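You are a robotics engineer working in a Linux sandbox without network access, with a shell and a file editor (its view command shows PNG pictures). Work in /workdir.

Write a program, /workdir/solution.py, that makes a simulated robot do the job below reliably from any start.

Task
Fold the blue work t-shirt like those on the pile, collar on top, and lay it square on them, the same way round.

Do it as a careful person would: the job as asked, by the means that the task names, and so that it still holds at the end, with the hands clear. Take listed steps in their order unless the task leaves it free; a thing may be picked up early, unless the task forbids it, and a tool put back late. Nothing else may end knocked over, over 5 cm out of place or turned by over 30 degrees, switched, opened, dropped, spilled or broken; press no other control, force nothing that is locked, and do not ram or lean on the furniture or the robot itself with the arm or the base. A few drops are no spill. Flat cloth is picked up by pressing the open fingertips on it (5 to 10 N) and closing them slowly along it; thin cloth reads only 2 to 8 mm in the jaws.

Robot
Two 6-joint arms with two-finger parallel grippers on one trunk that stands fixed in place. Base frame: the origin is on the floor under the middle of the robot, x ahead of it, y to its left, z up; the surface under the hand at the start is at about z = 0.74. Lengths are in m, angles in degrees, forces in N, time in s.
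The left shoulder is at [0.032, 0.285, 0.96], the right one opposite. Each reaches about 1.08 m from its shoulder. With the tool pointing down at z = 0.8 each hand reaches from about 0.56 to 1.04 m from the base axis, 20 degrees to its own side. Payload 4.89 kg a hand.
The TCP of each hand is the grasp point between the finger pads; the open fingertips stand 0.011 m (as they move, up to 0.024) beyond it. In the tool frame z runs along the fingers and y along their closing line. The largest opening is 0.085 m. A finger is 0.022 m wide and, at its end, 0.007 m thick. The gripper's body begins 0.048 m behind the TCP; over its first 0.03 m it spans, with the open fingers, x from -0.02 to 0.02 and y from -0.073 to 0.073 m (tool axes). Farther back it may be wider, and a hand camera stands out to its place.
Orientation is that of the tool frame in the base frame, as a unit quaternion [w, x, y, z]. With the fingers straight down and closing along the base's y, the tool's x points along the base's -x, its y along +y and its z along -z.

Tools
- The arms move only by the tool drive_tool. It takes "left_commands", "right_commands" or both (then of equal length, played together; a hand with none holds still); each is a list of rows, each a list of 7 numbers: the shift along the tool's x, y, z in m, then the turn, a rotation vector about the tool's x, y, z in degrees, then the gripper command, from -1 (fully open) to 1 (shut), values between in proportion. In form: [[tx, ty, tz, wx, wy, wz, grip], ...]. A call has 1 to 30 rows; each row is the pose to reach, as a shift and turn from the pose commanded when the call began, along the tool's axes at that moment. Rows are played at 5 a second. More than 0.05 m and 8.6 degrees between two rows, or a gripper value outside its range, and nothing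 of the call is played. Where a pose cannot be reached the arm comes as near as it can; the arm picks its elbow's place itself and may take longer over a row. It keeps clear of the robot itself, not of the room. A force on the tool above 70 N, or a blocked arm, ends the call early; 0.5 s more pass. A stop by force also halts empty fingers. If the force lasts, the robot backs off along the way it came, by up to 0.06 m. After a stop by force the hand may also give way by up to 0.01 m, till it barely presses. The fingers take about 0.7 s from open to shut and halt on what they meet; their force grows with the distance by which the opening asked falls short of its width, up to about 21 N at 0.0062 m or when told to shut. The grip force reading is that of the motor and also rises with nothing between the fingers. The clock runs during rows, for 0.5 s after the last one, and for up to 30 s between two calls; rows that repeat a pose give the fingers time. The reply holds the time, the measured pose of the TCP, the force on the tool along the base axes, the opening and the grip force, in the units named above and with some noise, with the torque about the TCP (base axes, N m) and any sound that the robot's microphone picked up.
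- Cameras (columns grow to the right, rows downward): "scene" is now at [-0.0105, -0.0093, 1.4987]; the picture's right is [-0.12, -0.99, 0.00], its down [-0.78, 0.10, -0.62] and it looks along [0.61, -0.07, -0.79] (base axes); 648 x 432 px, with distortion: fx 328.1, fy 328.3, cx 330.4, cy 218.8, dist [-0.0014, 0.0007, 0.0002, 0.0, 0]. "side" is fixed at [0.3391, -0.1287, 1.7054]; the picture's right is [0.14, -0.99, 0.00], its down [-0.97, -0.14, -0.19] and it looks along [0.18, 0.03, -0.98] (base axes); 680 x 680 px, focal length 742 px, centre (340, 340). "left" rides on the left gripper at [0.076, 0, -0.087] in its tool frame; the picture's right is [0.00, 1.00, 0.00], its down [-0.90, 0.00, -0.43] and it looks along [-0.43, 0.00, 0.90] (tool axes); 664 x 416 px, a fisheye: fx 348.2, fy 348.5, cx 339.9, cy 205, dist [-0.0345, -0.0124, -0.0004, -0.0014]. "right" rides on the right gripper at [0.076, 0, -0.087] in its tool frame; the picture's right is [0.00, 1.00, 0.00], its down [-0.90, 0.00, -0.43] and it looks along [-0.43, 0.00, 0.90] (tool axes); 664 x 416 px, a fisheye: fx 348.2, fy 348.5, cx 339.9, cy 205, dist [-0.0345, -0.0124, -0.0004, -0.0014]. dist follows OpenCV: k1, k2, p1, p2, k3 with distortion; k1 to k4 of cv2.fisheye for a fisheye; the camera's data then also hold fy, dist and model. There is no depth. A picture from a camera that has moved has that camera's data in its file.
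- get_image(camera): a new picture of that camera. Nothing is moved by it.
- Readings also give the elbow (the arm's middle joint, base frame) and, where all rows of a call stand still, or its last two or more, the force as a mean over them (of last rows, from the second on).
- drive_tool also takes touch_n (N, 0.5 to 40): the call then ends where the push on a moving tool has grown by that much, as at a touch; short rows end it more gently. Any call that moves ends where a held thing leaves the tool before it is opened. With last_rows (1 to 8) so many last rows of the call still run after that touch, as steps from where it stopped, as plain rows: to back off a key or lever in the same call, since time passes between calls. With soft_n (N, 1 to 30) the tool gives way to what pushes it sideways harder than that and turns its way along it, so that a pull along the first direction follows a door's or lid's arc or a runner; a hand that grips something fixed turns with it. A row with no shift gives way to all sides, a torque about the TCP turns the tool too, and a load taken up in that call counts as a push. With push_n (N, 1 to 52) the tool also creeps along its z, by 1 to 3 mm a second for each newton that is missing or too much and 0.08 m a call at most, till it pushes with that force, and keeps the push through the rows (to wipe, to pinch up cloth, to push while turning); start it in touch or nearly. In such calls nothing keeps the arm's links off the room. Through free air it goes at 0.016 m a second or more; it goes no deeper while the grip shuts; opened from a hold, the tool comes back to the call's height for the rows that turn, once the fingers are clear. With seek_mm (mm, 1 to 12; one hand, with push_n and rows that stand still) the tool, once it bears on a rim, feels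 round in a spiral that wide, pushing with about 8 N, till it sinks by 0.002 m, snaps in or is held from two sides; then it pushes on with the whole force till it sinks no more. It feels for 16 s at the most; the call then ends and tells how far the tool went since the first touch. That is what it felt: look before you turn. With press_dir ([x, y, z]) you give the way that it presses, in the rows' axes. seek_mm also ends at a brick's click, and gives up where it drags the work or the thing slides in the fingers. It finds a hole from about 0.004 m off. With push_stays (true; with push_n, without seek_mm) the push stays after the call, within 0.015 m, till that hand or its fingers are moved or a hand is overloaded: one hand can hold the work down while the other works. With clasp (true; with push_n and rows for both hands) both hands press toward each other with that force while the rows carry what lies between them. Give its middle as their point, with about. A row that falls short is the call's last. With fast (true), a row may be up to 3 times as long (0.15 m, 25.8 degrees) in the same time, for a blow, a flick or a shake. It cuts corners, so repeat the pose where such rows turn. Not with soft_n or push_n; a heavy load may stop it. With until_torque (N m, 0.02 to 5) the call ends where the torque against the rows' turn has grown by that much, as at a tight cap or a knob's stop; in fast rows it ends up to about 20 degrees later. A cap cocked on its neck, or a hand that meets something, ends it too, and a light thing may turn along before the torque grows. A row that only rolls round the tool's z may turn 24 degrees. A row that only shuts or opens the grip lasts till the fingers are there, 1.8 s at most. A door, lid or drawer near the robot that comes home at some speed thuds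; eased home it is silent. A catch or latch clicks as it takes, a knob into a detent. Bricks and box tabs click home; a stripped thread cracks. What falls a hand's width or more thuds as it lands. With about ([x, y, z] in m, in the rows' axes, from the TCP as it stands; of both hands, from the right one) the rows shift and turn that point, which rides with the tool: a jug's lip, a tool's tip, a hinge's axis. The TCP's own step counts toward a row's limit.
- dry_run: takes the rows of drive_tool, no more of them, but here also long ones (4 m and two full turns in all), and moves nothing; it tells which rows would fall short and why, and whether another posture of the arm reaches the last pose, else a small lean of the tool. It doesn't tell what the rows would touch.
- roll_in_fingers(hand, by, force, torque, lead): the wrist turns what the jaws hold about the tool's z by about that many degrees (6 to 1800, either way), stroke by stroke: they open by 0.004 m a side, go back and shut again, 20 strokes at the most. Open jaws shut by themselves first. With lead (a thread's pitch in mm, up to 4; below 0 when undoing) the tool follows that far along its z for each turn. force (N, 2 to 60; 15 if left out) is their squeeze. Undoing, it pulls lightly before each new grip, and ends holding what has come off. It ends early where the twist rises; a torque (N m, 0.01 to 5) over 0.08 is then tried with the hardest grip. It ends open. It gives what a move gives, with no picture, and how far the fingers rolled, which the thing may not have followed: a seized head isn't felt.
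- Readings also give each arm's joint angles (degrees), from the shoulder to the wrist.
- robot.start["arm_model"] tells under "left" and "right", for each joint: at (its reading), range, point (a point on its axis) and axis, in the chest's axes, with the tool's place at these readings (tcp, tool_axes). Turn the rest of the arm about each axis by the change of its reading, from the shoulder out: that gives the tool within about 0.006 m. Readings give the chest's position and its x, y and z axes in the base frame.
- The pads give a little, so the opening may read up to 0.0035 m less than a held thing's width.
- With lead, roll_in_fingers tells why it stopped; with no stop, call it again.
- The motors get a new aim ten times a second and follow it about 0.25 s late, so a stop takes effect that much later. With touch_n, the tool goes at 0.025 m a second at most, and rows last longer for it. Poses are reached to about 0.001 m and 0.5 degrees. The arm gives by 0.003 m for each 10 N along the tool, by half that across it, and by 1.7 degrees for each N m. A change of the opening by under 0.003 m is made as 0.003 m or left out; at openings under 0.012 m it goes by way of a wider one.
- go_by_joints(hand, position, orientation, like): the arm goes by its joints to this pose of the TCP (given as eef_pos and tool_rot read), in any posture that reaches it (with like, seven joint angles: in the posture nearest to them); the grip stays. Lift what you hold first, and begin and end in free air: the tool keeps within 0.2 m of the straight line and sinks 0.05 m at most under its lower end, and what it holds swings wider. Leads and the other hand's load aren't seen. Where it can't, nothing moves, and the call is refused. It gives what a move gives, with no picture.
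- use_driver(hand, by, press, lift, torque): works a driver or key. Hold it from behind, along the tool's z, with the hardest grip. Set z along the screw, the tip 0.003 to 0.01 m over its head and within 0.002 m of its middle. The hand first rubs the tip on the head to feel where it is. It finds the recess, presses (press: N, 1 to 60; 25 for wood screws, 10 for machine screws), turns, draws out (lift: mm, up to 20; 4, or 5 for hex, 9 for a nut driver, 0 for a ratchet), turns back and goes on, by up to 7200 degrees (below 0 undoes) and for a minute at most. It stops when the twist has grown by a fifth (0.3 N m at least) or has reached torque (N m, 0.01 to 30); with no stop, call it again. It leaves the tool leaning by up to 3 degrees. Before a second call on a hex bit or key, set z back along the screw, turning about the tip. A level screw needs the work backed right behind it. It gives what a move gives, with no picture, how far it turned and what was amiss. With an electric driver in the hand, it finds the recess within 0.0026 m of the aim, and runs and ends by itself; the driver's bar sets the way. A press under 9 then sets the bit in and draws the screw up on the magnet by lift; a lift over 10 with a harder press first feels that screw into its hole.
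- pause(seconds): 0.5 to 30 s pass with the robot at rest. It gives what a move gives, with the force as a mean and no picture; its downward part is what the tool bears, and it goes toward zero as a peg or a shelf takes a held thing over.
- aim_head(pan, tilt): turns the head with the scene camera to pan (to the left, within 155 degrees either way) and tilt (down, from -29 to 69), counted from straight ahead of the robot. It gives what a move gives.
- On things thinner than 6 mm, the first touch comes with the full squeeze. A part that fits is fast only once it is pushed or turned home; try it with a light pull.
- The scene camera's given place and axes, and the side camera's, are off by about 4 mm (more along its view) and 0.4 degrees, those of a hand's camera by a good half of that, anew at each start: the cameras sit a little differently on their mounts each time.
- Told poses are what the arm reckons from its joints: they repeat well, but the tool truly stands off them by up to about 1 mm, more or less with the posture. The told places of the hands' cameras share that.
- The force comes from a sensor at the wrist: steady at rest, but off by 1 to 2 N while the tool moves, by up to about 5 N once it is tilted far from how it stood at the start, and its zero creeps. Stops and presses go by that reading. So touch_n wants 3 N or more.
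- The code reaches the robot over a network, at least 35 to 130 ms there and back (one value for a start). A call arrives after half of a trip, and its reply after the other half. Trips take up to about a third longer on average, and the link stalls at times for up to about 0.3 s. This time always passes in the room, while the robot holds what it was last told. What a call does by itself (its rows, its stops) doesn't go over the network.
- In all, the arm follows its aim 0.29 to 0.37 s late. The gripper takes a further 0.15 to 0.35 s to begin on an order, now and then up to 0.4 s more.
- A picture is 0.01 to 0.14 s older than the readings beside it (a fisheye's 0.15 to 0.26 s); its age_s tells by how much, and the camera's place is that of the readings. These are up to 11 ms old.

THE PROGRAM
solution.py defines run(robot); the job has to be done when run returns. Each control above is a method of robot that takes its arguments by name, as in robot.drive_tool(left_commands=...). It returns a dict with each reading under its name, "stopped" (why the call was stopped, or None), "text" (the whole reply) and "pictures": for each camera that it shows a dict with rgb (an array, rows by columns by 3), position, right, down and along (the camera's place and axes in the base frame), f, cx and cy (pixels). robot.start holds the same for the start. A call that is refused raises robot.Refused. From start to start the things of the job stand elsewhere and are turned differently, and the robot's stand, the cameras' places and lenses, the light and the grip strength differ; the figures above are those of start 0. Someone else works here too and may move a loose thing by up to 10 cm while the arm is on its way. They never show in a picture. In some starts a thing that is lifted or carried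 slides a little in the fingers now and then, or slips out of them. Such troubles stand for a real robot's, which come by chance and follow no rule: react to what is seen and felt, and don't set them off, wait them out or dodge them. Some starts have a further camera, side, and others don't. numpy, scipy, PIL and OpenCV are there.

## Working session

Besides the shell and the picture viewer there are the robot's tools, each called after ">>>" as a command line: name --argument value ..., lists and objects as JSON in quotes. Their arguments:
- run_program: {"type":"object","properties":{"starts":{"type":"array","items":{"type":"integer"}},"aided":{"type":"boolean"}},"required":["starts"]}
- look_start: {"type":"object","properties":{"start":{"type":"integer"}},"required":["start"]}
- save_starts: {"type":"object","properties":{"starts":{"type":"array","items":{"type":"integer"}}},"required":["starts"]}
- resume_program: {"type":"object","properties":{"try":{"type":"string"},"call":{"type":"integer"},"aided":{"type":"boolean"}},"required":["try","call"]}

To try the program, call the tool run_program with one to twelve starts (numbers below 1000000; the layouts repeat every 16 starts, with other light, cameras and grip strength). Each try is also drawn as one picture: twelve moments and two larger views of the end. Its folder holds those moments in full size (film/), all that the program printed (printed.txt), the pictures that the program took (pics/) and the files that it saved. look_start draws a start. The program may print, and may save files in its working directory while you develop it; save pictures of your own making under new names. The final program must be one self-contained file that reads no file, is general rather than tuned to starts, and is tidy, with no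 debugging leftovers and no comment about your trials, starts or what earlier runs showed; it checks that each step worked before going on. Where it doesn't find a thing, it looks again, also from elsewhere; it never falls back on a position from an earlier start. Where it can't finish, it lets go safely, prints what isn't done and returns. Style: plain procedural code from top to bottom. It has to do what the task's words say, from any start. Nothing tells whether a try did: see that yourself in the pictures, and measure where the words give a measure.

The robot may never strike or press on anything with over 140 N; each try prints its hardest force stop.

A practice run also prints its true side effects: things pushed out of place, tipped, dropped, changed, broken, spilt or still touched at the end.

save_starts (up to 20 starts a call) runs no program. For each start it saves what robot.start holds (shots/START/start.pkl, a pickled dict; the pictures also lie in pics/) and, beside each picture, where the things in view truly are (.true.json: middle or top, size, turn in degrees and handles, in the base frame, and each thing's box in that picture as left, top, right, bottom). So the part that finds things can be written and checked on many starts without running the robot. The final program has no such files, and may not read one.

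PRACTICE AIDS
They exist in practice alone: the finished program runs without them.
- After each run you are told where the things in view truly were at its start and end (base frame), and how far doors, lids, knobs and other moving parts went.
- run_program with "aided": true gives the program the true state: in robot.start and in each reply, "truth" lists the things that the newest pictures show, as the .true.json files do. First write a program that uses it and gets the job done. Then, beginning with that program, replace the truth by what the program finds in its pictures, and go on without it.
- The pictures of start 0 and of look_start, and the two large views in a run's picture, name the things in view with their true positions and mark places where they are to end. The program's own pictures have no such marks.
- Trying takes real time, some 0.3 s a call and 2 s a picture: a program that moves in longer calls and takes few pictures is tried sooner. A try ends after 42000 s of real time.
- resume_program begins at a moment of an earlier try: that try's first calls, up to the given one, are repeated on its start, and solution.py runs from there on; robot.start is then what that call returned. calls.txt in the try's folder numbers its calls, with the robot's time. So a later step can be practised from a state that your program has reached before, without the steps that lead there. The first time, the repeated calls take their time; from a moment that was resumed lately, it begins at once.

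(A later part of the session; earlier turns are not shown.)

```bash
cd /workdir && cat dev/spread.py; ls runs; ls runs/025_start5 runs/024_start19 runs/024_start25
```

```text
# ---------------------------------------------------------------- opening the shirt up

AHEAD = {"left": 0.0, "right": 0.0}


def hanging(hands):
    """How far the shirt hangs below the hands; None where they have lost it."""
    top = np.mean([pose(h)[0] for h in hands], 0)
    pic = head_picture(top - UP * 0.3)
    ys = [pose(h)[0][1] for h in hands]
    y, depth = np.meshgrid(np.arange(min(ys) - 0.13, max(ys) + 0.13, 0.004), np.arange(0.0, top[2] - TABLE + 0.05, 0.004))
    sheet = np.stack([0 * y + top[0], y, top[2] - depth], -1)
    cloth, seen, tone = lookup(pic, sheet)
    sight = sheet - pic["position"]
    behind = pic["position"] + sight * (TABLE - pic["position"][2]) / np.minimum(sight[..., 2:], -0.01)
    found = blobs(cloth & ~on_pile(behind[..., :2]), 300)
    if not found or not all(holds(h) for h in hands):
        return None
    note("hanging", float(depth[found[0]].max()), print_on(found[0], seen, tone).sum(), max(ys) - min(ys))  #dbg
    return float(depth[found[0]].max())


def first_grip():
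    """Take a pointed lobe of the heap."""
    shirt, seen, _ = see_shirt(S["shirt"])
    for hand in (S["first"], OTHER[S["first"]]):
        R = leaned(hand, at(S["shirt"] - [0.08, 0], TABLE + 0.3), down(), 20)
        if R is not None:
            move({hand: [(at(S["shirt"] - [0.08, 0], TABLE + 0.3), R, 0.085)], OTHER[hand]: [park(OTHER[hand])]}, step=0.08, rest=1)
            close = shirt_in(picture(hand))
            if close[0] is not None and (close[0] & shirt).sum() > 0.6 * shirt.sum():
                shirt, seen = close[:2]
            break
    edge = outline(shirt)
    bend, blind = bends(edge), grown(~seen, 4)
    middle = box_of(edge)[0]
    tips = [k for k in np.flatnonzero(bend >= ndimage.maximum_filter1d(bend, 11, mode="wrap")) if not blind[cell_of(edge[k])]]
    tips.sort(key=lambda k: abs(wrap(bearing(edge[k] - middle) + 130)) + max(0, 60 - bend[k]))
    note("tips", [(round(bearing(edge[k] - middle)), round(bend[k])) for k in tips])  #dbg
    for k in tips:
        inward = leftward(unit(edge[(k + 6) % len(edge)] - edge[k - 6]))
        if any(np.linalg.norm(edge[k] - p) < 0.03 for p in S["tried"]):
            continue
        for hand in (S["first"], OTHER[S["first"]]):
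            if grasps(hand, edge[k], bearing(inward), 90):
                if np.linalg.norm(pose(OTHER[hand])[0] - park(OTHER[hand])[0]) > 0.05:
                    withdraw([OTHER[hand]])
                S["tried"].append(edge[k])
                return take_hold({hand: (edge[k], inward, 0.02 if bend[k] > 40 else 0)})
    S["tried"] = []
    return False


def second_grip(hand):
    """Let the shirt hang from one hand, trail its lowest tip on the bench and take that; returns the length between."""
    free, side = OTHER[hand], OUT[hand]
    x, y = max(S["bench"]["front"] + 0.11, 0.55), min(work_y(0.6), 0.22) + 0.08 * (hand == "right")
    p = pose(hand)[0]
    let_go([free])
    move({hand: [spot(hand, at(p, max(p[2], 1.0))), spot(hand, [x, y + 0.1 * side, 1.3]), spot(hand, [x, y + 0.1 * side, 1.56])],
          free: [spot(free, at(pose(free)[0], 1.05)), park(free), park(free)]}, step=0.08, rest=2)
    depth = hanging([hand])
    if depth is None:
        return None
    S["shirt"], way = np.array([x, y]), [spot(hand, [x, y - 0.03 * side, TABLE + depth + 0.04])]
    for aside, lower in ((0.3, 0.22), (0.36, 0.36)):
        move({hand: way + [spot(hand, [x, y + aside * side, TABLE + max(depth - lower, 0.15)])]}, step=0.06)
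        way = []
        cloth = lookup(head_picture([x, y, TABLE]), level(GRID, TABLE + 0.004))[0]
        found = blobs(cloth & on_bench(GRID) & (np.abs(GRID[..., 0] - x) < 0.2), 0.002 / CELL ** 2)
        if found and take_hold({free: (farthest(GRID[np.any(found, 0)], np.array([0, -side])), np.array([0, side]), ANY_TIP)}):
            S["newer"] = free
            return min(depth - 0.08, np.linalg.norm(pose("left")[0] - pose("right")[0]) + 0.15)
        withdraw([free])
    return None


def lift_and_stretch(span, yaws, drop):
    """Raise both hands before the head, the right one lower by drop, and draw them apart till the cloth between them is taut."""
    x, y = max(S["bench"]["front"], 0.5), min(work_y(span), 0.3)
    z = {h: 1.4 + OUT[h] * drop / 2 for h in HANDS}
    ends = {h: spot(h, [x, y + OUT[h] * 0.42, z[h]], yaws[h]) for h in HANDS}
    starts = {h: pose(h)[0] for h in HANDS}
    goals = {h: np.array([x, y + OUT[h] * span / 2, z[h]]) for h in HANDS}
    middle = {h: spot(h, at((starts[h] + goals[h]) / 2, max(1.1, max(p[2] for p in starts.values()))),
                      yaws[h] + wrap(yaw_of(pose(h)[1]) - yaws[h]) / 2) for h in HANDS}
    lean = {h: max((ends[h][1], spot(h, goals[h], yaws[h])[1]), key=lambda R: R[2, 2]) for h in HANDS}
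    move({h: [middle[h], (goals[h], lean[h])] for h in HANDS}, step=0.07, rest=1)
    if not both_hold():
        return False
    move({h: [(ends[h][0], lean[h])] for h in HANDS}, step=0.02, touch_n=S["taut"])
    return both_hold()


def lay_start():
    return max(S["bench"]["front"] - 0.08, 0.27)


def farthest_reach(y, height, yaws):
    """How far ahead both hands can hold the cloth at these places along the bench."""
    x = S["bench"]["back"] - 0.08
    while x > 0.6 and any(leaned(h, [x, y[h], TABLE + height], down(yaws[h]), 60) is None for h in HANDS):
        x -= 0.01
    return x


def lay_end(depth):
    """Lower the lower part of the hanging shirt on the bench and trail it some way, so that its end lies open."""
    span = pose("left")[0][1] - pose("right")[0][1] - 0.015
    middle = work_y(max(span + 0.06, 0.66))
    y = {h: middle + OUT[h] * span / 2 for h in HANDS}
    x0, end = lay_start(), max(S["bench"]["front"] + 0.09, 0.42)
    x1 = min(farthest_reach(y, 0.25, AHEAD), end + depth - 0.05)
    height = float(np.clip(1.15 * depth - 0.92 * (x1 - end), 0.07, 0.4))
    stations = np.linspace([x0, depth + 0.03], [x1, height], 4)
    move({h: [spot(h, [x, y[h], TABLE + up]) for x, up in stations] for h in HANDS}, step=0.06)
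    S["shirt"] = np.array([end + 0.15, middle])


def hem_corners(shirt, seen, depth):
    """The two corners of the laid shirt's near end, if that is straight and wide enough to be the hem.

    The side below the newer hold lies open; the other may be tucked under, which will do for the left one."""
    points = GRID[shirt]
    points = points[points[:, 0] < points[:, 0].min() + 0.17]
    left, right = (farthest(points, heading(a), 0.004) for a in (135, -135))
    along, width = unit(right - left), np.linalg.norm(right - left)
    edge = (outline(shirt) - left) @ np.array([along, leftward(along)]).T
    edge = edge[(edge[:, 0] > 0.03) & (edge[:, 0] < width - 0.03) & (edge[:, 1] < 0.1)]
    if len(edge) < 10 or not 0.31 < width < 0.51 or depth < 0.46:
        return None
    rough = np.abs(edge[:, 1] - np.polyval(np.polyfit(*edge.T, 2), edge[:, 0])).max()
    note("hem?", width, rough, np.abs(edge[:, 1]).max(), along, S["newer"], grown(~seen, 4)[cell_of(left)])  #dbg
    if rough > 0.013 or np.abs(edge[:, 1]).max() > 0.056 or abs(along[0]) > 0.34:
        return None
    if width < 0.43 and grown(~seen, 4)[cell_of(left)]:
        return right - along * min(width + 0.05, 0.43), right
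    return (left, right) if width > 0.43 or (S["newer"] == "right" and depth > 0.51) else None


def next_grip(shirt, hem):
    """Take the near end of the laid shirt: both corners where it is the hem, else its tip; returns the length held."""
    tip = farthest(GRID[shirt], heading(180))
    choices = [{h: (tip, heading(0), ANY_TIP)} for h in (OTHER[S["newer"]], S["newer"])]
    if hem:
        choices.insert(0, {h: (corner, heading(-45 * OUT[h]), 0.06) for h, corner in zip(HANDS, hem)})
    topview("hem" if hem else "tip", S["dbgpic"], hem or [tip])  #dbg
    targets = next((c for c in choices if grasp_turns(c, 90)), None)
    if targets is None or not take_hold(targets):
        withdraw([h for h in HANDS if not holds(h)] or [S["newer"]])
        return None
    S["newer"] = next(iter(targets))
    line = pose("left")[0] - pose("right")[0]
    return np.hypot(line[1], abs(line[0]) + abs(line[2])) - (0.0 if len(targets) == 2 else 0.07)


def hem_to_side(shirt):
    """With the shirt laid collar first from its hem, move the left hand to the shoulder below the right."""
    edge = outline(shirt)
    peak = farthest(edge, heading(-168), 0.002)
    shoulder = edge[(np.abs(np.linalg.norm(edge - peak, axis=1) - 0.085) + (edge[:, 1] > peak[1])).argmin()]
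    topview("collar", S["dbgpic"], [peak, shoulder])  #dbg
    if shoulder[0] - peak[0] > 0.07 or not 0.07 < peak[1] - pose("right")[0][1] < 0.26:
        note("no shoulder", peak, shoulder)  #dbg
        return False
    x = max(pose("right")[0][0] - 0.13, shoulder[0] + 0.27)
    move({h: [spot(h, [x, pose(h)[0][1] - 0.01 * OUT[h], TABLE + 0.08])] for h in HANDS}, step=0.06)
    let_go(["left"])
    move({"right": [spot("right", pose("right")[0] + [-0.02, -0.1, 0.03])],
          "left": [spot("left", pose("left")[0] + [-0.06, 0, 0.08])]}, step=0.06)
    return take_hold({"left": (shoulder, leftward(unit(shoulder - peak)), 0)}, 60)


def find_side():
    """Pass the shirt from hold to hold till the right hand has a corner of the hem and the left the shoulder of that side."""
    span = hem = None
    while time_left():
        S["lays"] += 1  #dbg
        if span is None or not both_hold():
            if not any(holds(h) for h in HANDS) and not first_grip():
                withdraw(HANDS)
                continue
            hem, span = None, second_grip("left" if holds("left") else "right")
        depth = span and lift_and_stretch(span, AHEAD, 0.0) and hanging(HANDS)
        span = None
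        if not depth:
            continue
        width = pose("left")[0][1] - pose("right")[0][1]
        by_hem = hem and depth > 0.55 and 0.3 < width < 0.53
        lay_end(depth)
        shirt, seen, _ = see_shirt(S["shirt"])
        hem = hem_corners(shirt, seen, depth)
        if (by_hem or not hem and depth > 0.64 and 0.41 < width < 0.53) and both_hold() and hem_to_side(shirt):
            return
        if both_hold():
            span = next_grip(shirt, hem)
    raise Trouble("the shirt could not be opened up")


def lay_side(depth, yaws, beyond):
    """Lay the shirt that hangs by a side with its collar to the left, that side folded over on top; returns its fit.

    The right hand holds the hem so far beyond the side's fold. The shirt is trailed a little toward its
    collar, which keeps the free corner of the hem from curling."""
    span = np.linalg.norm(fingertips("left") - fingertips("right")) - 0.006
    drop = fingertips("left")[2] - fingertips("right")[2]
    top = max(S["room"] + LENGTH, min(0.3, S["bench"]["left"] - 0.08))
    y, x0 = {"left": top - 0.03, "right": top - 0.03 - span}, lay_start()
    fold = max(x0 + S["drag"], S["bench"]["front"] + 0.03) + PATTERN[:, 0].max() + FOLDED_WIDTH / 2
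    fold = min(fold, farthest_reach(y, 0.05, yaws) - beyond / 2)
    ways = {}
    for h, extra in (("left", 0.0), ("right", beyond)):
        first, last = [x0, y[h] - 0.14 * (fold - x0), depth + 0.03 + OUT[h] * drop / 2], [fold + extra - 0.012, y[h] - OUT[h] * 0.003, 0.04]
        path = [*np.linspace(first, last, 4), [fold, y[h] - OUT[h] * 0.01, max(0.7 * extra, 0.02)], [fold - extra, y[h] - OUT[h] * 0.016, 0.012]]
        ways[h] = [spot(h, np.add(p, [0, 0, TABLE + 0.012]), yaws[h]) for p in path]
        ways[h] = [(p - R[:, 2] * fingertip(0.0) - 0.012 * UP, R) for p, R in ways[h]]
    move({h: way[:4] for h, way in ways.items()}, step=0.06)
    move({h: way[4:] for h, way in ways.items()}, step=0.03)
    S["shirt"] = np.array([fold - FOLDED_WIDTH / 2, top - LENGTH / 2])
    return np.array([fold - FOLDED_WIDTH / 2, top, -90.0])


def inspect_side(guess):
    """Let go and look at a shirt laid with its collar to the left.

    Returns its fit, the near corner of the hem, the near sleeve's tip, the far fold, whether the print shows,
    and how far it is from lying flat, 1 being what will just do."""
    pics = look_along(guess, {"left": [-0.08, 0.19], "right": [-0.08, 0.78]}, 0.085)
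    top, seen, tone = shirt_in(pics["left"])
    bottom = shirt_in(pics["right"])[0]
    if top is None or bottom is None:
        raise Trouble("the shirt did not come to lie open")
    fit, error = match_collar(top, seen, guess, (-0.2, 0.06))
    corner, tip = farthest(GRID[bottom], heading(guess[2] - 45), 0.004), farthest(GRID[top], heading(guess[2] - 95), 0.004)
    face_up = (print_on(top, seen, tone) & (np.linalg.norm(GRID - placed([0, 0.19], fit), axis=-1) < 0.11)).sum() > 30
    fit[2] = bearing(corner - fit[:2]) + np.degrees(np.arctan2(HALF_BODY, LENGTH))
    inward = heading(fit[2] + 90)
    far = np.concatenate([edge_scan(pics[h], placed(between([0.05, a], [0.05, b], 16), fit), inward) for h, a, b in (("left", 0.07, 0.3), ("right", 0.52, 0.65))])
    faults = np.array([(error - 0.0025) / 0.0012, (np.linalg.norm(corner - fit[:2]) - np.hypot(HALF_BODY, LENGTH)) / 0.03,
                       np.linalg.norm(tip - placed(PATTERN[5] * [-1, 1], fit)) / 0.045, wrap(fit[2] - guess[2]) / 10,
                       np.abs((far - fit[:2]) @ inward - FOLDED_WIDTH / 2).max(initial=0) / S["far tol"]])
    faults[0], faults[4] = max(faults[0], 0), min(faults[4], 2)
    note("far", (far[::3] - fit[:2]) @ inward)  #dbg
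    note("side", fit, "guess", guess, "faults", faults, "face", face_up, error)  #dbg
    topview("rough" if np.abs(faults).max() > 1 else "front" if face_up else "flat", pics["left"], [corner, tip], [placed(both_halves(PATTERN), fit)], other=pics["right"])  #dbg
    return fit, corner, tip, far, face_up, np.abs(faults).max()


def spread_out():
    """Bring the shirt to lie flat, print down, collar to the left and the far side folded in.

    Lifting it by the line of the near side's fold and laying it again turns it over, folds that side and smooths it."""
    while True:
        find_side()
        span, beyond = LENGTH - 0.07, HALF_BODY - 0.012 - FOLDED_WIDTH / 2
        yaws = {"left": np.clip(wrap(yaw_of(pose("left")[1]) - 90), -150, 90), "right": 45.0}
        for lay in range(7):
            S["lays"] += 1  #dbg
            depth = lift_and_stretch(span, yaws, S["drop"] - beyond) and hanging(HANDS)
            if not depth:
                break
            fit, corner, tip, far, face_up, fault = inspect_side(lay_side(depth, yaws, beyond))
            if lay and fault < 1 and not face_up:
                return fit, corner, tip, edge_line(far, heading(fit[2]))
            if S["now"]["time_s"] > S["until"] + 80: raise Trouble("no time")  #dbg
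            if fault > 2.3:
                withdraw(HANDS)
                take_hold({"left": (tip, heading(0), ANY_TIP)})
                break
            if not take_hold({"left": (placed([-FOLDED_WIDTH / 2 - 0.005, top_edge(FOLDED_WIDTH / 2)], fit), heading(fit[2] - 20), 0),
                              "right": (placed([-FOLDED_WIDTH / 2, LENGTH], fit), -heading(fit[2]), 0)}, 45):
                break
            span, beyond = np.linalg.norm(fingertips("left") - fingertips("right")), 0.0
            yaws = {h: yaw_of(pose(h)[1]) for h in HANDS}


002_start0
003_start0
004_start0
004_start13
004_start5
004_start9
005_start0
005_start11
005_start13
005_start5
005_start8
006_start12
007_start0
007_start11
007_start13
007_start15
007_start2
007_start5
007_start8
007_start9
008_start0
008_start1
008_start10
008_start14
008_start3
008_start4
008_start7
008_start8
009_start0
009_start14
009_start2
009_start9
010_start0
010_start14
010_start2
010_start9
011_start0
011_start1
011_start11
011_start13
011_start14
011_start15
011_start2
011_start3
011_start5
011_start6
011_start8
011_start9
012_start12
012_start14
012_start3
012_start4
013_start0
013_start1
013_start11
013_start13
013_start14
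013_start2
013_start3
013_start5
013_start6
013_start7
013_start8
013_start9
014_start0
014_start1
014_start11
014_start13
014_start14
014_start2
014_start3
014_start5
014_start6
014_start7
014_start8
014_start9
015_start0
016_start1
017_start0
017_start1
017_start11
017_start13
017_start14
017_start2
017_start3
017_start5
017_start6
017_start7
017_start8
017_start9
018_start9
019_start9
020_start9
021_start0
021_start13
021_start2
021_start5
022_start5
023_start5
024_start17
024_start19
024_start23
024_start25
024_start29
025_start5
runs/024_start19:
calls.txt
d001_tip.png
d002_tip.png
d003_tip.png
d004_hem.png
d005_collar.png
d006_rough.png
d007_head_end.png
d008_side_end.png
film
film.png
log.txt
p001_scene.pkl
p002_left.pkl
p003_right.pkl
p004_scene.pkl
p005_scene.pkl
p006_right.pkl
p007_scene.pkl
p008_left.pkl
p009_right.pkl
p010_scene.pkl
p011_scene.pkl
p012_left.pkl
p013_scene.pkl
p014_scene.pkl
p015_right.pkl
p016_scene.pkl
p017_scene.pkl
p018_left.pkl
p019_scene.pkl
p020_scene.pkl
p021_right.pkl
p022_scene.pkl
p023_scene.pkl
p024_left.pkl
p025_right.pkl
p026_scene.pkl
p027_scene.pkl
p028_left.pkl
p029_scene.pkl
p030_left.pkl
p031_right.pkl
p032_left.pkl
p033_right.pkl
p034_scene.pkl
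p035_left.pkl
p036_right.pkl
p037_scene.pkl
p038_scene.pkl
p039_scene.pkl
p040_scene.pkl
p041_scene.pkl
p042_scene.pkl
p043_scene.pkl
p044_scene.pkl
p045_scene.pkl
p046_scene.pkl
p047_scene.pkl
p048_scene.pkl
p049_scene.pkl
p050_scene.pkl
p051_scene.pkl
p052_scene.pkl
p053_scene.pkl
p054_scene.pkl
p055_scene.pkl
p056_scene.pkl
p057_scene.pkl
p058_scene.pkl
p059_scene.pkl
p060_scene.pkl
p061_scene.pkl
p062_scene.pkl
p063_scene.pkl
p064_scene.pkl
p065_scene.pkl
p066_scene.pkl
p067_scene.pkl
p068_scene.pkl
p069_scene.pkl
p070_scene.pkl
p071_scene.pkl
p072_scene.pkl
p073_scene.pkl
p074_scene.pkl
p075_scene.pkl
p076_scene.pkl
p077_scene.pkl
p078_scene.pkl
p079_scene.pkl
p080_scene.pkl
p081_scene.pkl
p082_scene.pkl
p083_scene.pkl
p084_scene.pkl
p085_scene.pkl
p086_scene.pkl
p087_scene.pkl
p088_scene.pkl
p089_scene.pkl
p090_scene.pkl
p091_scene.pkl
p092_scene.pkl
p093_scene.pkl
p094_scene.pkl
p095_scene.pkl
p096_scene.pkl
p097_scene.pkl
p098_scene.pkl
p099_scene.pkl
p100_scene.pkl
p101_scene.pkl
p102_scene.pkl
p103_scene.pkl
p104_scene.pkl
p105_scene.pkl
p106_scene.pkl
pics
printed.txt
solution.py

runs/024_start25:
calls.txt
d001_tip.png
d002_hem.png
d003_collar.png
d004_tip.png
d005_tip.png
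d006_hem.png
d007_collar.png
d008_tip.png
d009_hem.png
d010_collar.png
d011_tip.png
d012_hem.png
d013_head_end.png
d014_side_end.png
film
film.png
log.txt
p001_scene.pkl
p002_left.pkl
p003_right.pkl
p004_scene.pkl
p005_scene.pkl
p006_right.pkl
p007_scene.pkl
p008_scene.pkl
p009_right.pkl
p010_scene.pkl
p011_right.pkl
p012_right.pkl
p013_scene.pkl
p014_scene.pkl
p015_left.pkl
p016_scene.pkl
p017_scene.pkl
p018_right.pkl
p019_scene.pkl
p020_scene.pkl
p021_left.pkl
p022_right.pkl
p023_scene.pkl
p024_scene.pkl
p025_right.pkl
p026_scene.pkl
p027_scene.pkl
p028_left.pkl
p029_scene.pkl
p030_scene.pkl
p031_left.pkl
p032_right.pkl
p033_scene.pkl
p034_scene.pkl
p035_left.pkl
p036_scene.pkl
p037_scene.pkl
p038_scene.pkl
p039_left.pkl
p040_scene.pkl
p041_scene.pkl
p042_right.pkl
p043_scene.pkl
p044_scene.pkl
p045_left.pkl
p046_right.pkl
p047_scene.pkl
p048_scene.pkl
p049_left.pkl
p050_scene.pkl
p051_scene.pkl
p052_left.pkl
p053_scene.pkl
p054_scene.pkl
p055_right.pkl
p056_scene.pkl
p057_scene.pkl
p058_left.pkl
p059_right.pkl
p060_scene.pkl
pics
printed.txt
solution.py

runs/025_start5:
calls.txt
d001_strip.png
d002_pile.png
d003_left_look.png
d004_right_look.png
d005_left_hem.png
d006_right_hem.png
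d007_left_fold.png
d008_right_fold.png
d009_head_lifted.png
d010_side_lifted.png
d011_head_over.png
d012_side_over.png
d013_head_half.png
d014_side_half.png
d015_left_down.png
d016_right_down.png
d017_collar.png
d018_pile.png
d019_head_end.png
d020_side_end.png
film
film.png
log.txt
p001_left.pkl
p002_right.pkl
p003_right.pkl
p004_right.pkl
p005_left.pkl
p006_right.pkl
p007_left.pkl
p008_right.pkl
p009_left.pkl
p010_right.pkl
p011_left.pkl
p012_right.pkl
p013_left.pkl
p014_right.pkl
p015_scene.pkl
p016_scene.pkl
p017_scene.pkl
p018_left.pkl
p019_right.pkl
p020_right.pkl
p021_right.pkl
p022_scene.pkl
pics
printed.txt
solution.py
```

```bash
cd /workdir && cat mont.py && R=runs/025_start5 && python3 mont.py 4 480 $R/d001_strip.png $R/d002_pile.png $R/d005_left_hem.png $R/d006_right_hem.png $R/d007_left_fold.png $R/d009_head_lifted.png $R/d010_side_lifted.png $R/d011_head_over.png $R/d013_head_half.png $R/d017_collar.png $R/d018_pile.png $R/d020_side_end.png && cat $R/printed.txt | head -20 && ls runs/023_start5 runs/022_start5 | grep '^d'
```

```text
import sys,glob,cv2,numpy as np,os
def mont(files,out,cols=3,w=640):
    ims=[]
    for f in files:
        im=cv2.imread(f); s=w/im.shape[1]; im=cv2.resize(im,None,fx=s,fy=s,interpolation=cv2.INTER_AREA if s<1 else cv2.INTER_CUBIC)
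        cv2.putText(im,os.path.basename(f)[:-4],(5,18),0,0.6,(0,0,255),2); ims.append(im)
    rows=[]
    for a in range(0,len(ims),cols):
        r=ims[a:a+cols]; h=max(i.shape[0] for i in r)
        row=np.zeros((h,w*cols,3),'u1')
        for k,i in enumerate(r): row[:i.shape[0],k*w:k*w+i.shape[1]]=i[:,:w]
        rows.append(row)
    cv2.imwrite(out,np.vstack(rows))
if __name__=='__main__':
    cols=int(sys.argv[1]); w=int(sys.argv[2]); mont(sys.argv[3:],'v/m0.png',cols,w)
Trouble: the shirt does not lie square on the pile
d001_strip.png
d002_pile.png
d003_left_look.png
d004_right_look.png
d005_left_open.png
d006_right_open.png
d007_left_pinched.png
d008_right_pinched.png
d009_left_over.png
d010_right_over.png
d011_left_down.png
d012_right_down.png
d013_left_free.png
d014_right_free.png
d015_pile.png
d016_left_press.png
d017_right_press.png
d018_left_drawn.png
d019_right_drawn.png
d020_pile.png
d021_head_end.png
d022_side_end.png
d001_strip.png
d002_pile.png
d003_left_look.png
d004_right_look.png
d005_left_open.png
d006_right_open.png
d007_left_pinched.png
d008_right_pinched.png
d009_left_over.png
d010_right_over.png
d011_left_down.png
d012_right_down.png
d013_left_free.png
d014_right_free.png
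d015_pile.png
d016_left_press.png
d017_right_press.png
d018_left_drawn.png
d019_right_drawn.png
d020_pile.png
d021_left_press.png
d022_right_press.png
d023_left_drawn.png
d024_right_drawn.png
d025_pile.png
d026_left_press.png
d027_right_press.png
d028_left_drawn.png
d029_right_drawn.png
d030_pile.png
d031_head_end.png
d032_side_end.png
```

View /workdir/v/m0.png

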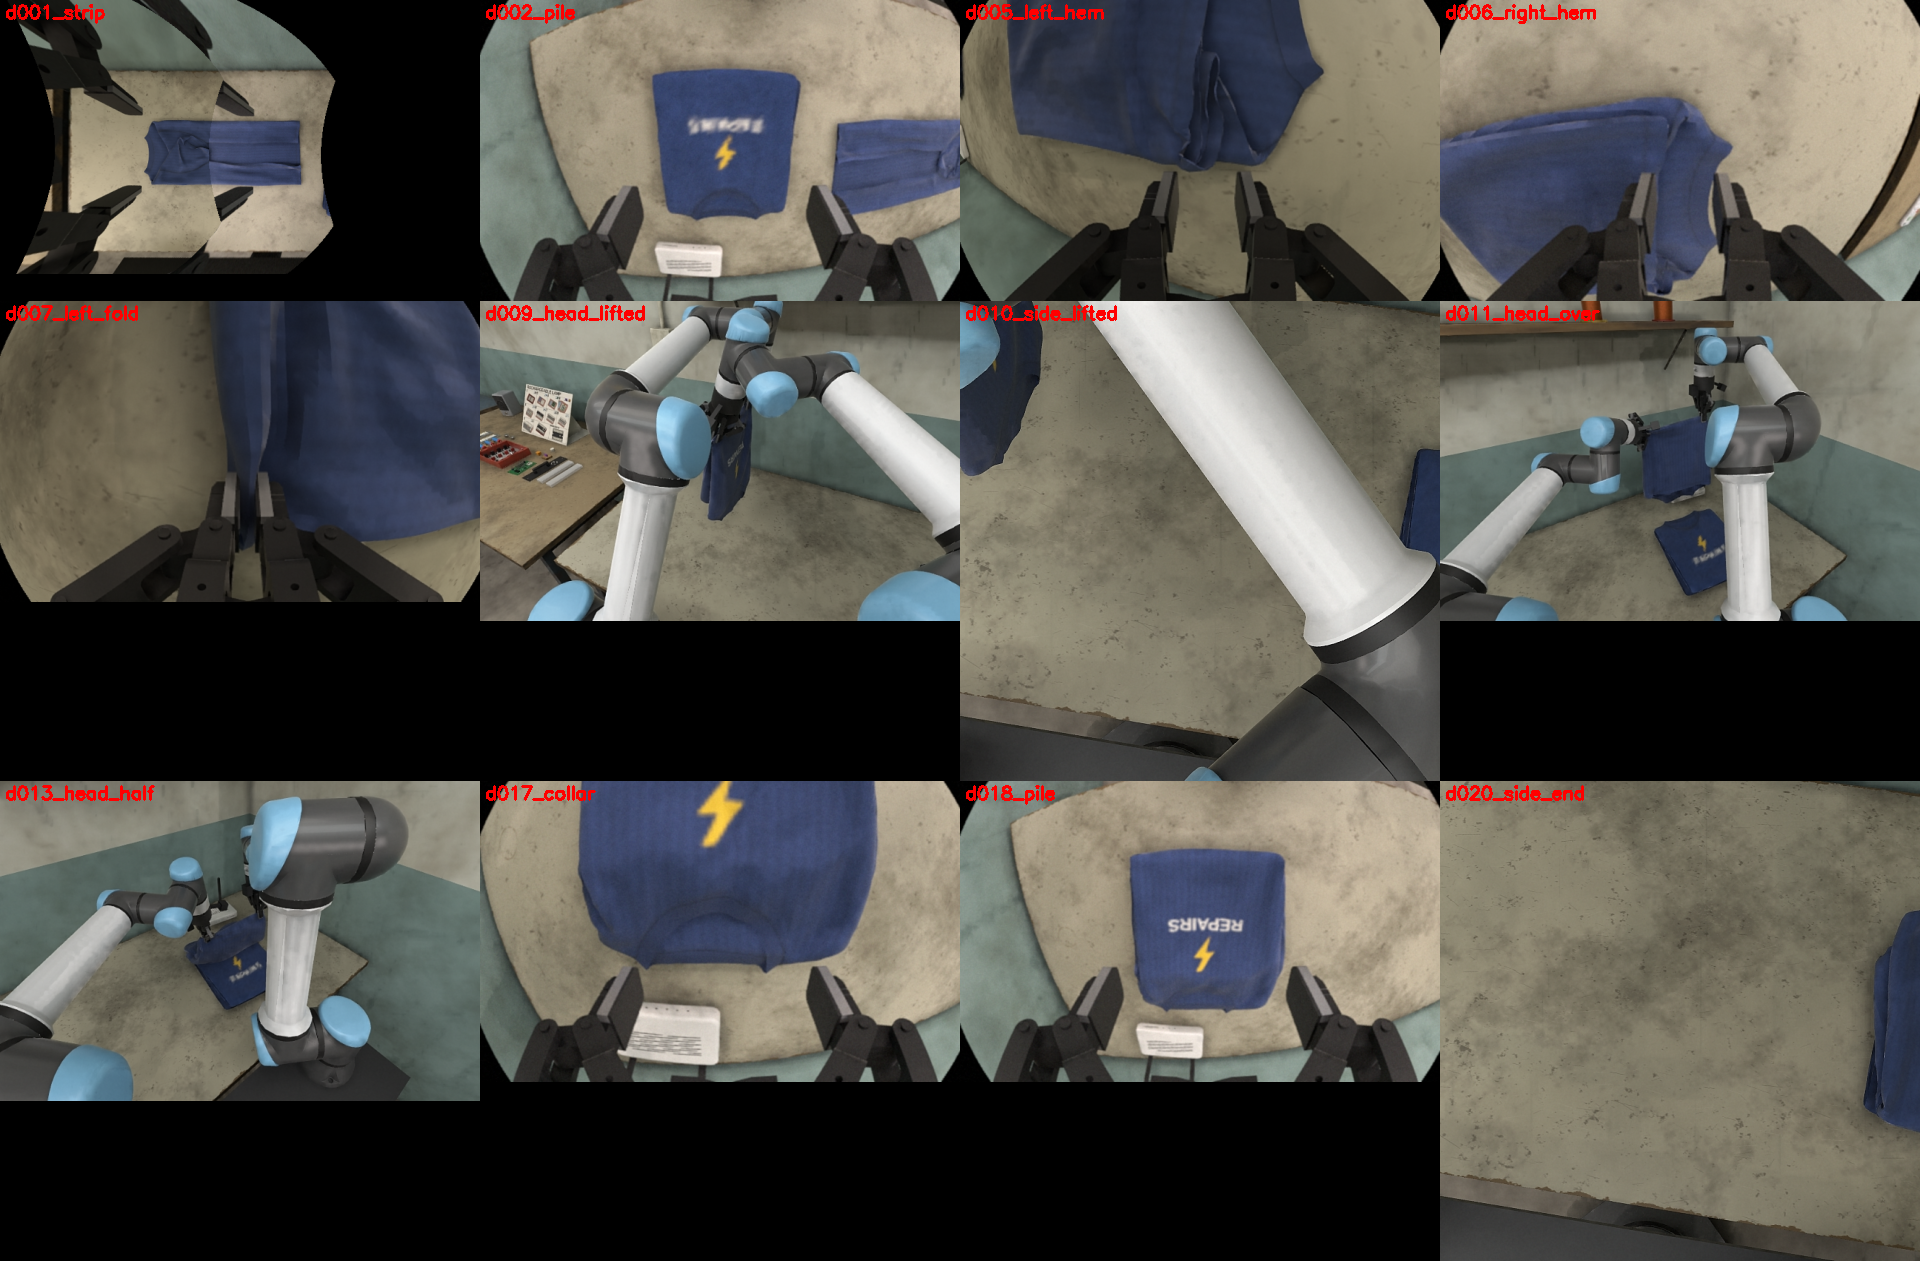

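```bash
cd /workdir && ls runs/024_start29 runs/024_start23 | grep '^d' | tr '\n' ' '; R=runs/023_start5; python3 mont.py 4 480 $R/d005_left_open.png $R/d006_right_open.png $R/d007_left_pinched.png $R/d008_right_pinched.png $R/d011_left_down.png $R/d012_right_down.png $R/d014_right_free.png $R/d015_pile.png runs/022_start5/d015_pile.png $(ls runs/024_start29/d*pile.png | tail -1) $(ls runs/024_start23/d*pile.png | tail -1) $(ls runs/021_start0/d*pile.png | tail -1); sed -n '/^def lay_hem/,/^def watch_hands/p;/^def fold_hem/,/^def watch_hands/p' old/dev024/fold.py | head -90
```

```text
d001_tip.png d002_hem.png d003_collar.png d004_tip.png d005_hem.png d006_collar.png d007_rough.png d008_flat.png d009_pulled.png d010_rolled.png d011_strip.png d012_pile.png d013_left_look.png d014_right_look.png d015_left_look.png d016_right_look.png d017_left_open.png d018_right_open.png d019_left_down.png d020_right_down.png d021_collar.png d022_head_end.png d023_side_end.png d001_tip.png d002_hem.png d003_collar.png d004_rough.png d005_flat.png d006_pulled.png d007_rolled.png d008_strip.png d009_pile.png d010_left_look.png d011_right_look.png d012_left_look.png d013_right_look.png d014_left_open.png d015_right_open.png d016_left_down.png d017_right_down.png d018_collar.png d019_collar.png d020_collar.png d021_pile.png d022_head_end.png d023_side_end.png def lay_hem(guess, span):
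    """Set the hem down short of the shoulders and open the fingers in front till they are past those; returns the jaws' places and turns."""
    way, width = -heading(guess[2]), S["deep"] + S["over"]

    def finger(xy, R, on, up, opened, lean):
        tilt = turned(np.cross(at(way, 0), UP), lean)
        return touching(xy + way * (on - width / 2), tilt @ R, opened, up) + tilt @ at(way * opened / 2, 0), tilt @ R, opened

    near = [(-0.035, 0.07, 0.0, 10), (-0.012, 0.045, 0.0, 20), (-0.012, 0.045, 0.0, 20)]
    there = [(0.0, 0.018, s * width, 20) for s in (0, 0.33, 0.67, 1, 1, 1)] + [(0.0, 0.008, width, 0)]
    for path in (near, there):
        middle = find_shoulders(guess, span)
        guess = np.array([*(middle + way * top_edge(span / 2)), guess[2]])
        targets = {h: (middle + way * (width / 2 - S["deep"]) - OUT[h] * leftward(way) * span / 2, way) for h in HANDS}
        goals = grasp_turns(targets, 0, {h: way for h in HANDS}, {h: guess[2] + 90 for h in HANDS})
        if not goals or move({h: [finger(*goals[h], *step) for step in path] for h in HANDS}, 0.025):
            raise Trouble("the hem could not be set down")
    return goals


def fold_hem(fit, length, sides):
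def fold_hem(fit, length, sides):
    """Lay the hem over the sleeves up to the shoulders and take those into the jaws as well; returns the length from there to the fold."""
    """Lay the hem over the sleeves up to the shoulders and take those into the jaws as well; returns the length from there to the fold."""
    way = -heading(fit[2])
    way = -heading(fit[2])
    ways, yaws = {h: way for h in HANDS}, {h: fit[2] + 90 for h in HANDS}
    ways, yaws = {h: way for h in HANDS}, {h: fit[2] + 90 for h in HANDS}
    pull = max(fit[1] - max(left_end(S["pile"]) + 0.4, 0.33), 0.0)
    pull = max(fit[1] - max(left_end(S["pile"]) + 0.4, 0.33), 0.0)
    targets = {h: (placed([side - OUT[h] * S["hem side"], length], fit), way, 0) for h, side in zip(HANDS, sides)}
    targets = {h: (placed([side - OUT[h] * S["hem side"], length], fit), way, 0) for h, side in zip(HANDS, sides)}
    if not any(take_hold(targets, leeway, S["hem width"], S["hem inset"], ways, 0.0, yaws) for leeway in (0, 30)):
    if not any(take_hold(targets, leeway, S["hem width"], S["hem inset"], ways, 0.0, yaws) for leeway in (0, 30)):
        raise Trouble("the hem could not be taken")
        raise Trouble("the hem could not be taken")
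    starts = in_hand()[0]
    starts = in_hand()[0]
    span = np.linalg.norm(starts["left"] - starts["right"])
    span = np.linalg.norm(starts["left"] - starts["right"])
    note("hem pull", pull, *[f"{h} {pose(h)[1][:, 2].round(2)} {yaw_of(pose(h)[1]):.0f}" for h in HANDS])  #dbg
    note("hem pull", pull, *[f"{h} {pose(h)[1][:, 2].round(2)} {yaw_of(pose(h)[1]):.0f}" for h in HANDS])  #dbg
    carry(hem_stations(fit, length, pull, starts), 0.04)
    carry(hem_stations(fit, length, pull, starts), 0.04)
    goals = lay_hem(np.array([*(fit[:2] - way * pull), fit[2]]), span)
    goals = lay_hem(np.array([*(fit[:2] - way * pull), fit[2]]), span)
    watch_hands("open")  #dbg
    watch_hands("open")  #dbg
    pinch(goals, S["deep"] + S["over"], {h: -way for h in HANDS}, S["last raised"], (0.003, -0.001))
    pinch(goals, S["deep"] + S["over"], {h: -way for h in HANDS}, S["last raised"], (0.003, -0.001))
    return (length - S["hem inset"] - S["hem width"] / 2 - S["deep"] - top_edge(span / 2)) / 2 - 0.01
    return (length - S["hem inset"] - S["hem width"] / 2 - S["deep"] - top_edge(span / 2)) / 2 - 0.01




def watch_hands(name):  #dbg
def watch_hands(name):  #dbg
```

View /workdir/v/m0.png

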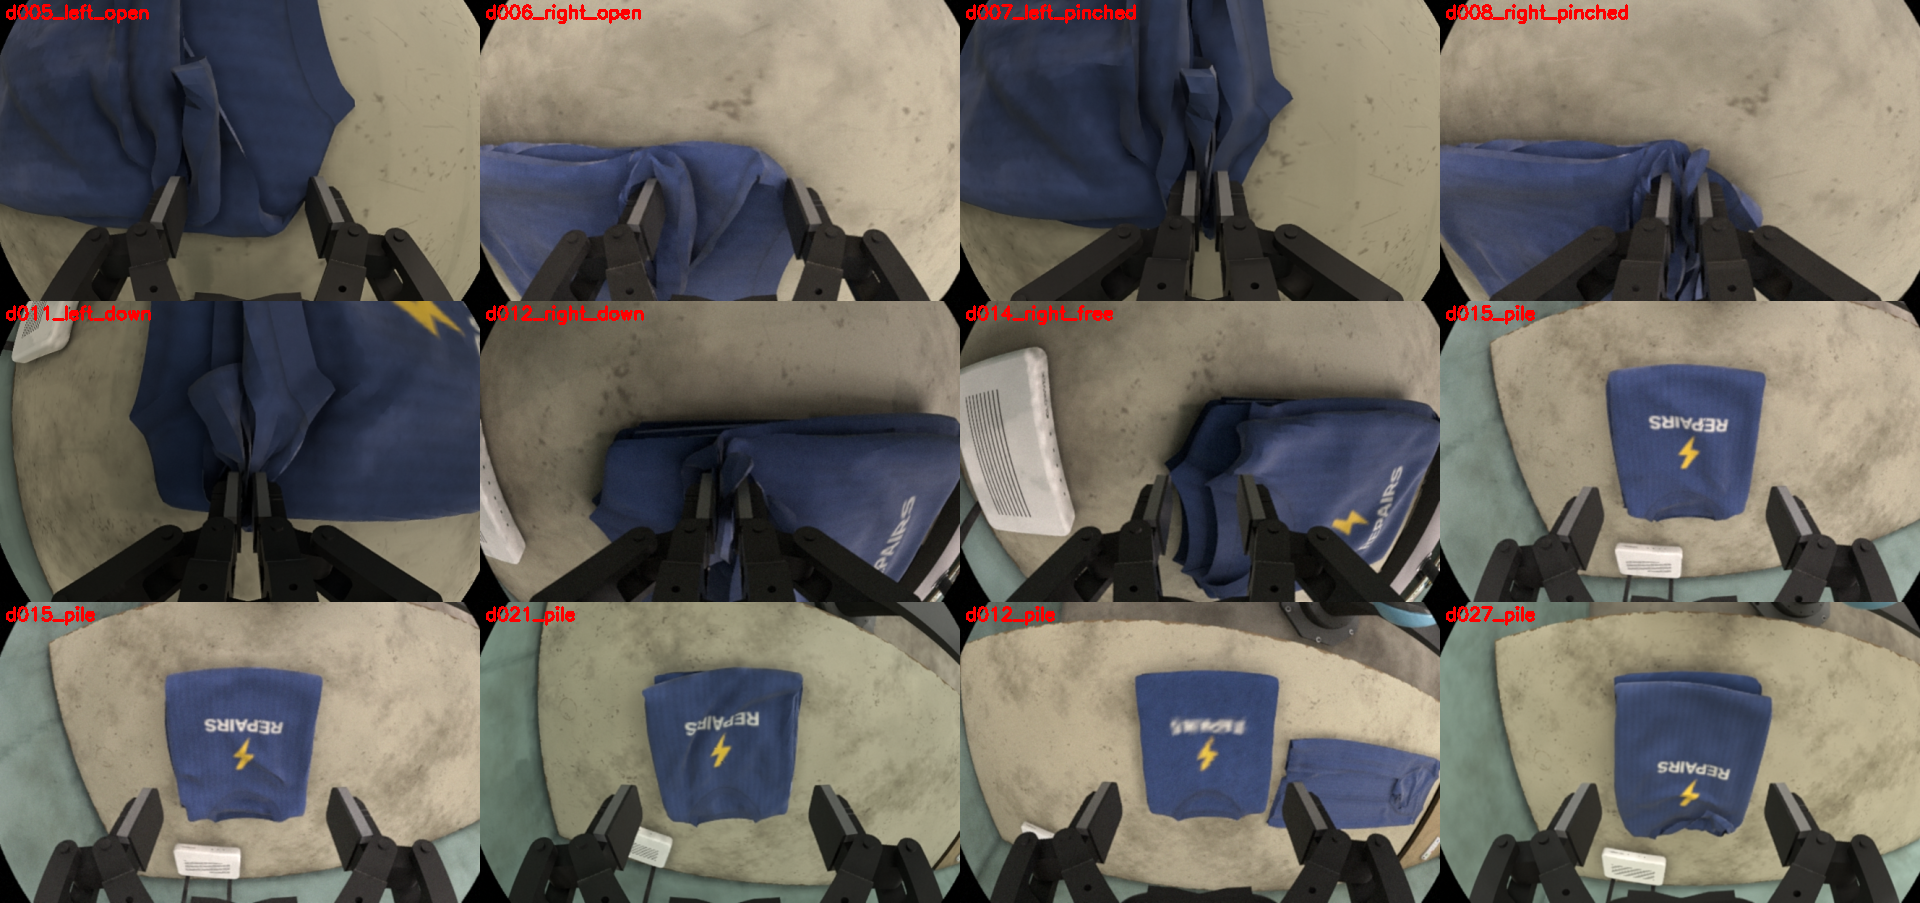

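```bash
cd /workdir && for r in 011 012 013 014 017 018 021 022 023 024 025; do for d in runs/${r}_*; do echo -n "$d sol $(date -r $d/solution.py +%d_%H:%M) film $(date -r $d/film.png +%d_%H:%M) "; grep -o 'real=[0-9]*' $d/log.txt | cut -d= -f2 | awk '{s+=$1} END {printf "realsum %d s ", s}'; grep -o '^t=[0-9.]*' $d/log.txt | sed -n '1p;$p' | tr '\n' ' '; echo; done; done | awk 'NR<=70'
```

```text
runs/011_start0 sol 03_06:03 film 01_00:00 realsum 3266 s t=3.0 t=190.4 
runs/011_start1 sol 03_06:03 film 01_00:00 realsum 3494 s t=2.1 t=180.6 
runs/011_start11 sol 03_06:03 film 01_00:00 realsum 3241 s t=2.5 t=148.0 
runs/011_start13 sol 03_06:04 film 01_00:00 realsum 3080 s t=2.7 t=151.6 
runs/011_start14 sol 03_06:03 film 01_00:00 realsum 3556 s t=3.0 t=180.3 
runs/011_start15 sol 03_06:04 film 01_00:00 realsum 3383 s t=2.6 t=177.0 
runs/011_start2 sol 03_06:03 film 01_00:00 realsum 3213 s t=2.3 t=140.6 
runs/011_start3 sol 03_06:04 film 01_00:00 realsum 55 s t=2.4 t=88.1 
runs/011_start5 sol 03_06:04 film 01_00:00 realsum 3282 s t=2.7 t=167.5 
runs/011_start6 sol 03_06:03 film 01_00:00 realsum 3543 s t=2.5 t=187.9 
runs/011_start8 sol 03_06:04 film 01_00:00 realsum 3457 s t=2.5 t=181.9 
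runs/011_start9 sol 03_06:03 film 01_00:00 realsum 3116 s t=2.7 t=143.4 
runs/012_start12 sol 03_07:45 film 01_00:00 realsum 20 s t=1.5 t=69.3 
runs/012_start14 sol 03_07:45 film 01_00:00 realsum 19 s t=1.4 t=62.7 
runs/012_start3 sol 03_07:45 film 01_00:00 realsum 18 s t=1.9 t=62.2 
runs/012_start4 sol 03_07:45 film 01_00:00 realsum 19 s t=2.2 t=56.1 
runs/013_start0 sol 03_08:05 film 01_00:00 realsum 3684 s t=3.0 t=222.3 
runs/013_start1 sol 03_08:05 film 01_00:00 realsum 3690 s t=2.1 t=199.5 
runs/013_start11 sol 03_08:05 film 01_00:00 realsum 2920 s t=2.5 t=157.3 
runs/013_start13 sol 03_08:05 film 01_00:00 realsum 3704 s t=2.7 t=220.3 
runs/013_start14 sol 03_08:05 film 01_00:00 realsum 3541 s t=3.0 t=187.5 
runs/013_start2 sol 03_08:05 film 01_00:00 realsum 3315 s t=2.3 t=206.7 
runs/013_start3 sol 03_08:05 film 01_00:00 realsum 3557 s t=2.4 t=201.0 
runs/013_start5 sol 03_08:05 film 01_00:00 realsum 3396 s t=2.8 t=199.5 
runs/013_start6 sol 03_08:05 film 01_00:00 realsum 3525 s t=2.5 t=197.2 
runs/013_start7 sol 03_08:05 film 01_00:00 realsum 3672 s t=4.0 t=218.8 
runs/013_start8 sol 03_08:05 film 01_00:00 realsum 3514 s t=2.6 t=193.3 
runs/013_start9 sol 03_08:05 film 01_00:00 realsum 3562 s t=2.7 t=196.8 
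runs/014_start0 sol 03_10:24 film 01_00:00 realsum 4423 s t=3.0 t=254.3 
runs/014_start1 sol 03_10:24 film 01_00:00 realsum 4179 s t=2.1 t=216.6 
runs/014_start11 sol 03_10:24 film 01_00:00 realsum 3836 s t=2.5 t=211.4 
runs/014_start13 sol 03_10:24 film 01_00:00 realsum 4361 s t=2.8 t=259.9 
runs/014_start14 sol 03_10:24 film 01_00:00 realsum 4043 s t=3.0 t=201.2 
runs/014_start2 sol 03_10:24 film 01_00:00 realsum 3994 s t=2.3 t=221.7 
runs/014_start3 sol 03_10:24 film 01_00:00 realsum 4474 s t=2.4 t=239.0 
runs/014_start5 sol 03_10:24 film 01_00:00 realsum 4444 s t=2.8 t=241.1 
runs/014_start6 sol 03_10:24 film 01_00:00 realsum 3812 s t=2.5 t=219.3 
runs/014_start7 sol 03_10:24 film 01_00:00 realsum 3764 s t=4.0 t=224.6 
runs/014_start8 sol 03_10:24 film 01_00:00 realsum 4036 s t=2.6 t=225.3 
runs/014_start9 sol 03_10:24 film 01_00:00 realsum 4557 s t=2.7 t=259.4 
runs/017_start0 sol 03_13:12 film 01_00:00 realsum 3247 s t=3.1 t=226.5 
runs/017_start1 sol 03_13:12 film 01_00:00 realsum 2889 s t=2.1 t=203.8 
runs/017_start11 sol 03_13:12 film 01_00:00 realsum 3168 s t=2.5 t=208.2 
runs/017_start13 sol 03_13:12 film 01_00:00 realsum 3117 s t=2.8 t=221.4 
runs/017_start14 sol 03_13:12 film 01_00:00 realsum 3826 s t=3.0 t=300.4 
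runs/017_start2 sol 03_13:12 film 01_00:00 realsum 3464 s t=2.3 t=234.5 
runs/017_start3 sol 03_13:12 film 01_00:00 realsum 3558 s t=2.4 t=264.6 
runs/017_start5 sol 03_13:12 film 01_00:00 realsum 2821 s t=2.9 t=195.3 
runs/017_start6 sol 03_13:12 film 01_00:00 realsum 2883 s t=2.5 t=199.9 
runs/017_start7 sol 03_13:12 film 01_00:00 realsum 2638 s t=4.0 t=198.3 
runs/017_start8 sol 03_13:12 film 01_00:00 realsum 3073 s t=2.6 t=199.6 
runs/017_start9 sol 03_13:12 film 01_00:00 realsum 3973 s t=2.7 t=326.9 
runs/018_start9 sol 03_14:55 film 01_00:00 realsum 460 s t=214.3 t=283.5 
runs/021_start0 sol 03_21:39 film 01_00:00 realsum 3522 s t=3.1 t=404.4 
runs/021_start13 sol 03_21:39 film 01_00:00 realsum 3295 s t=2.8 t=362.6 
runs/021_start2 sol 03_21:39 film 01_00:00 realsum 3707 s t=2.3 t=385.2 
runs/021_start5 sol 03_21:39 film 01_00:00 realsum 1846 s t=2.8 t=224.4 
runs/022_start5 sol 03_22:56 film 01_00:00 realsum 547 s t=160.7 t=224.2 
runs/023_start5 sol 03_23:31 film 01_00:00 realsum 576 s t=160.7 t=244.5 
runs/024_start17 sol 03_23:54 film 01_00:00 realsum 1836 s t=2.6 t=223.7 
runs/024_start19 sol 03_23:54 film 01_00:00 realsum 1481 s t=2.0 t=333.0 
runs/024_start23 sol 03_23:54 film 01_00:00 realsum 3056 s t=4.0 t=366.8 
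runs/024_start25 sol 03_23:54 film 01_00:00 realsum 3214 s t=3.0 t=370.5 
runs/024_start29 sol 03_23:54 film 01_00:00 realsum 2042 s t=2.2 t=239.2 
runs/025_start5 sol 04_01:00 film 01_00:00 realsum 529 s t=160.7 t=227.3 
```

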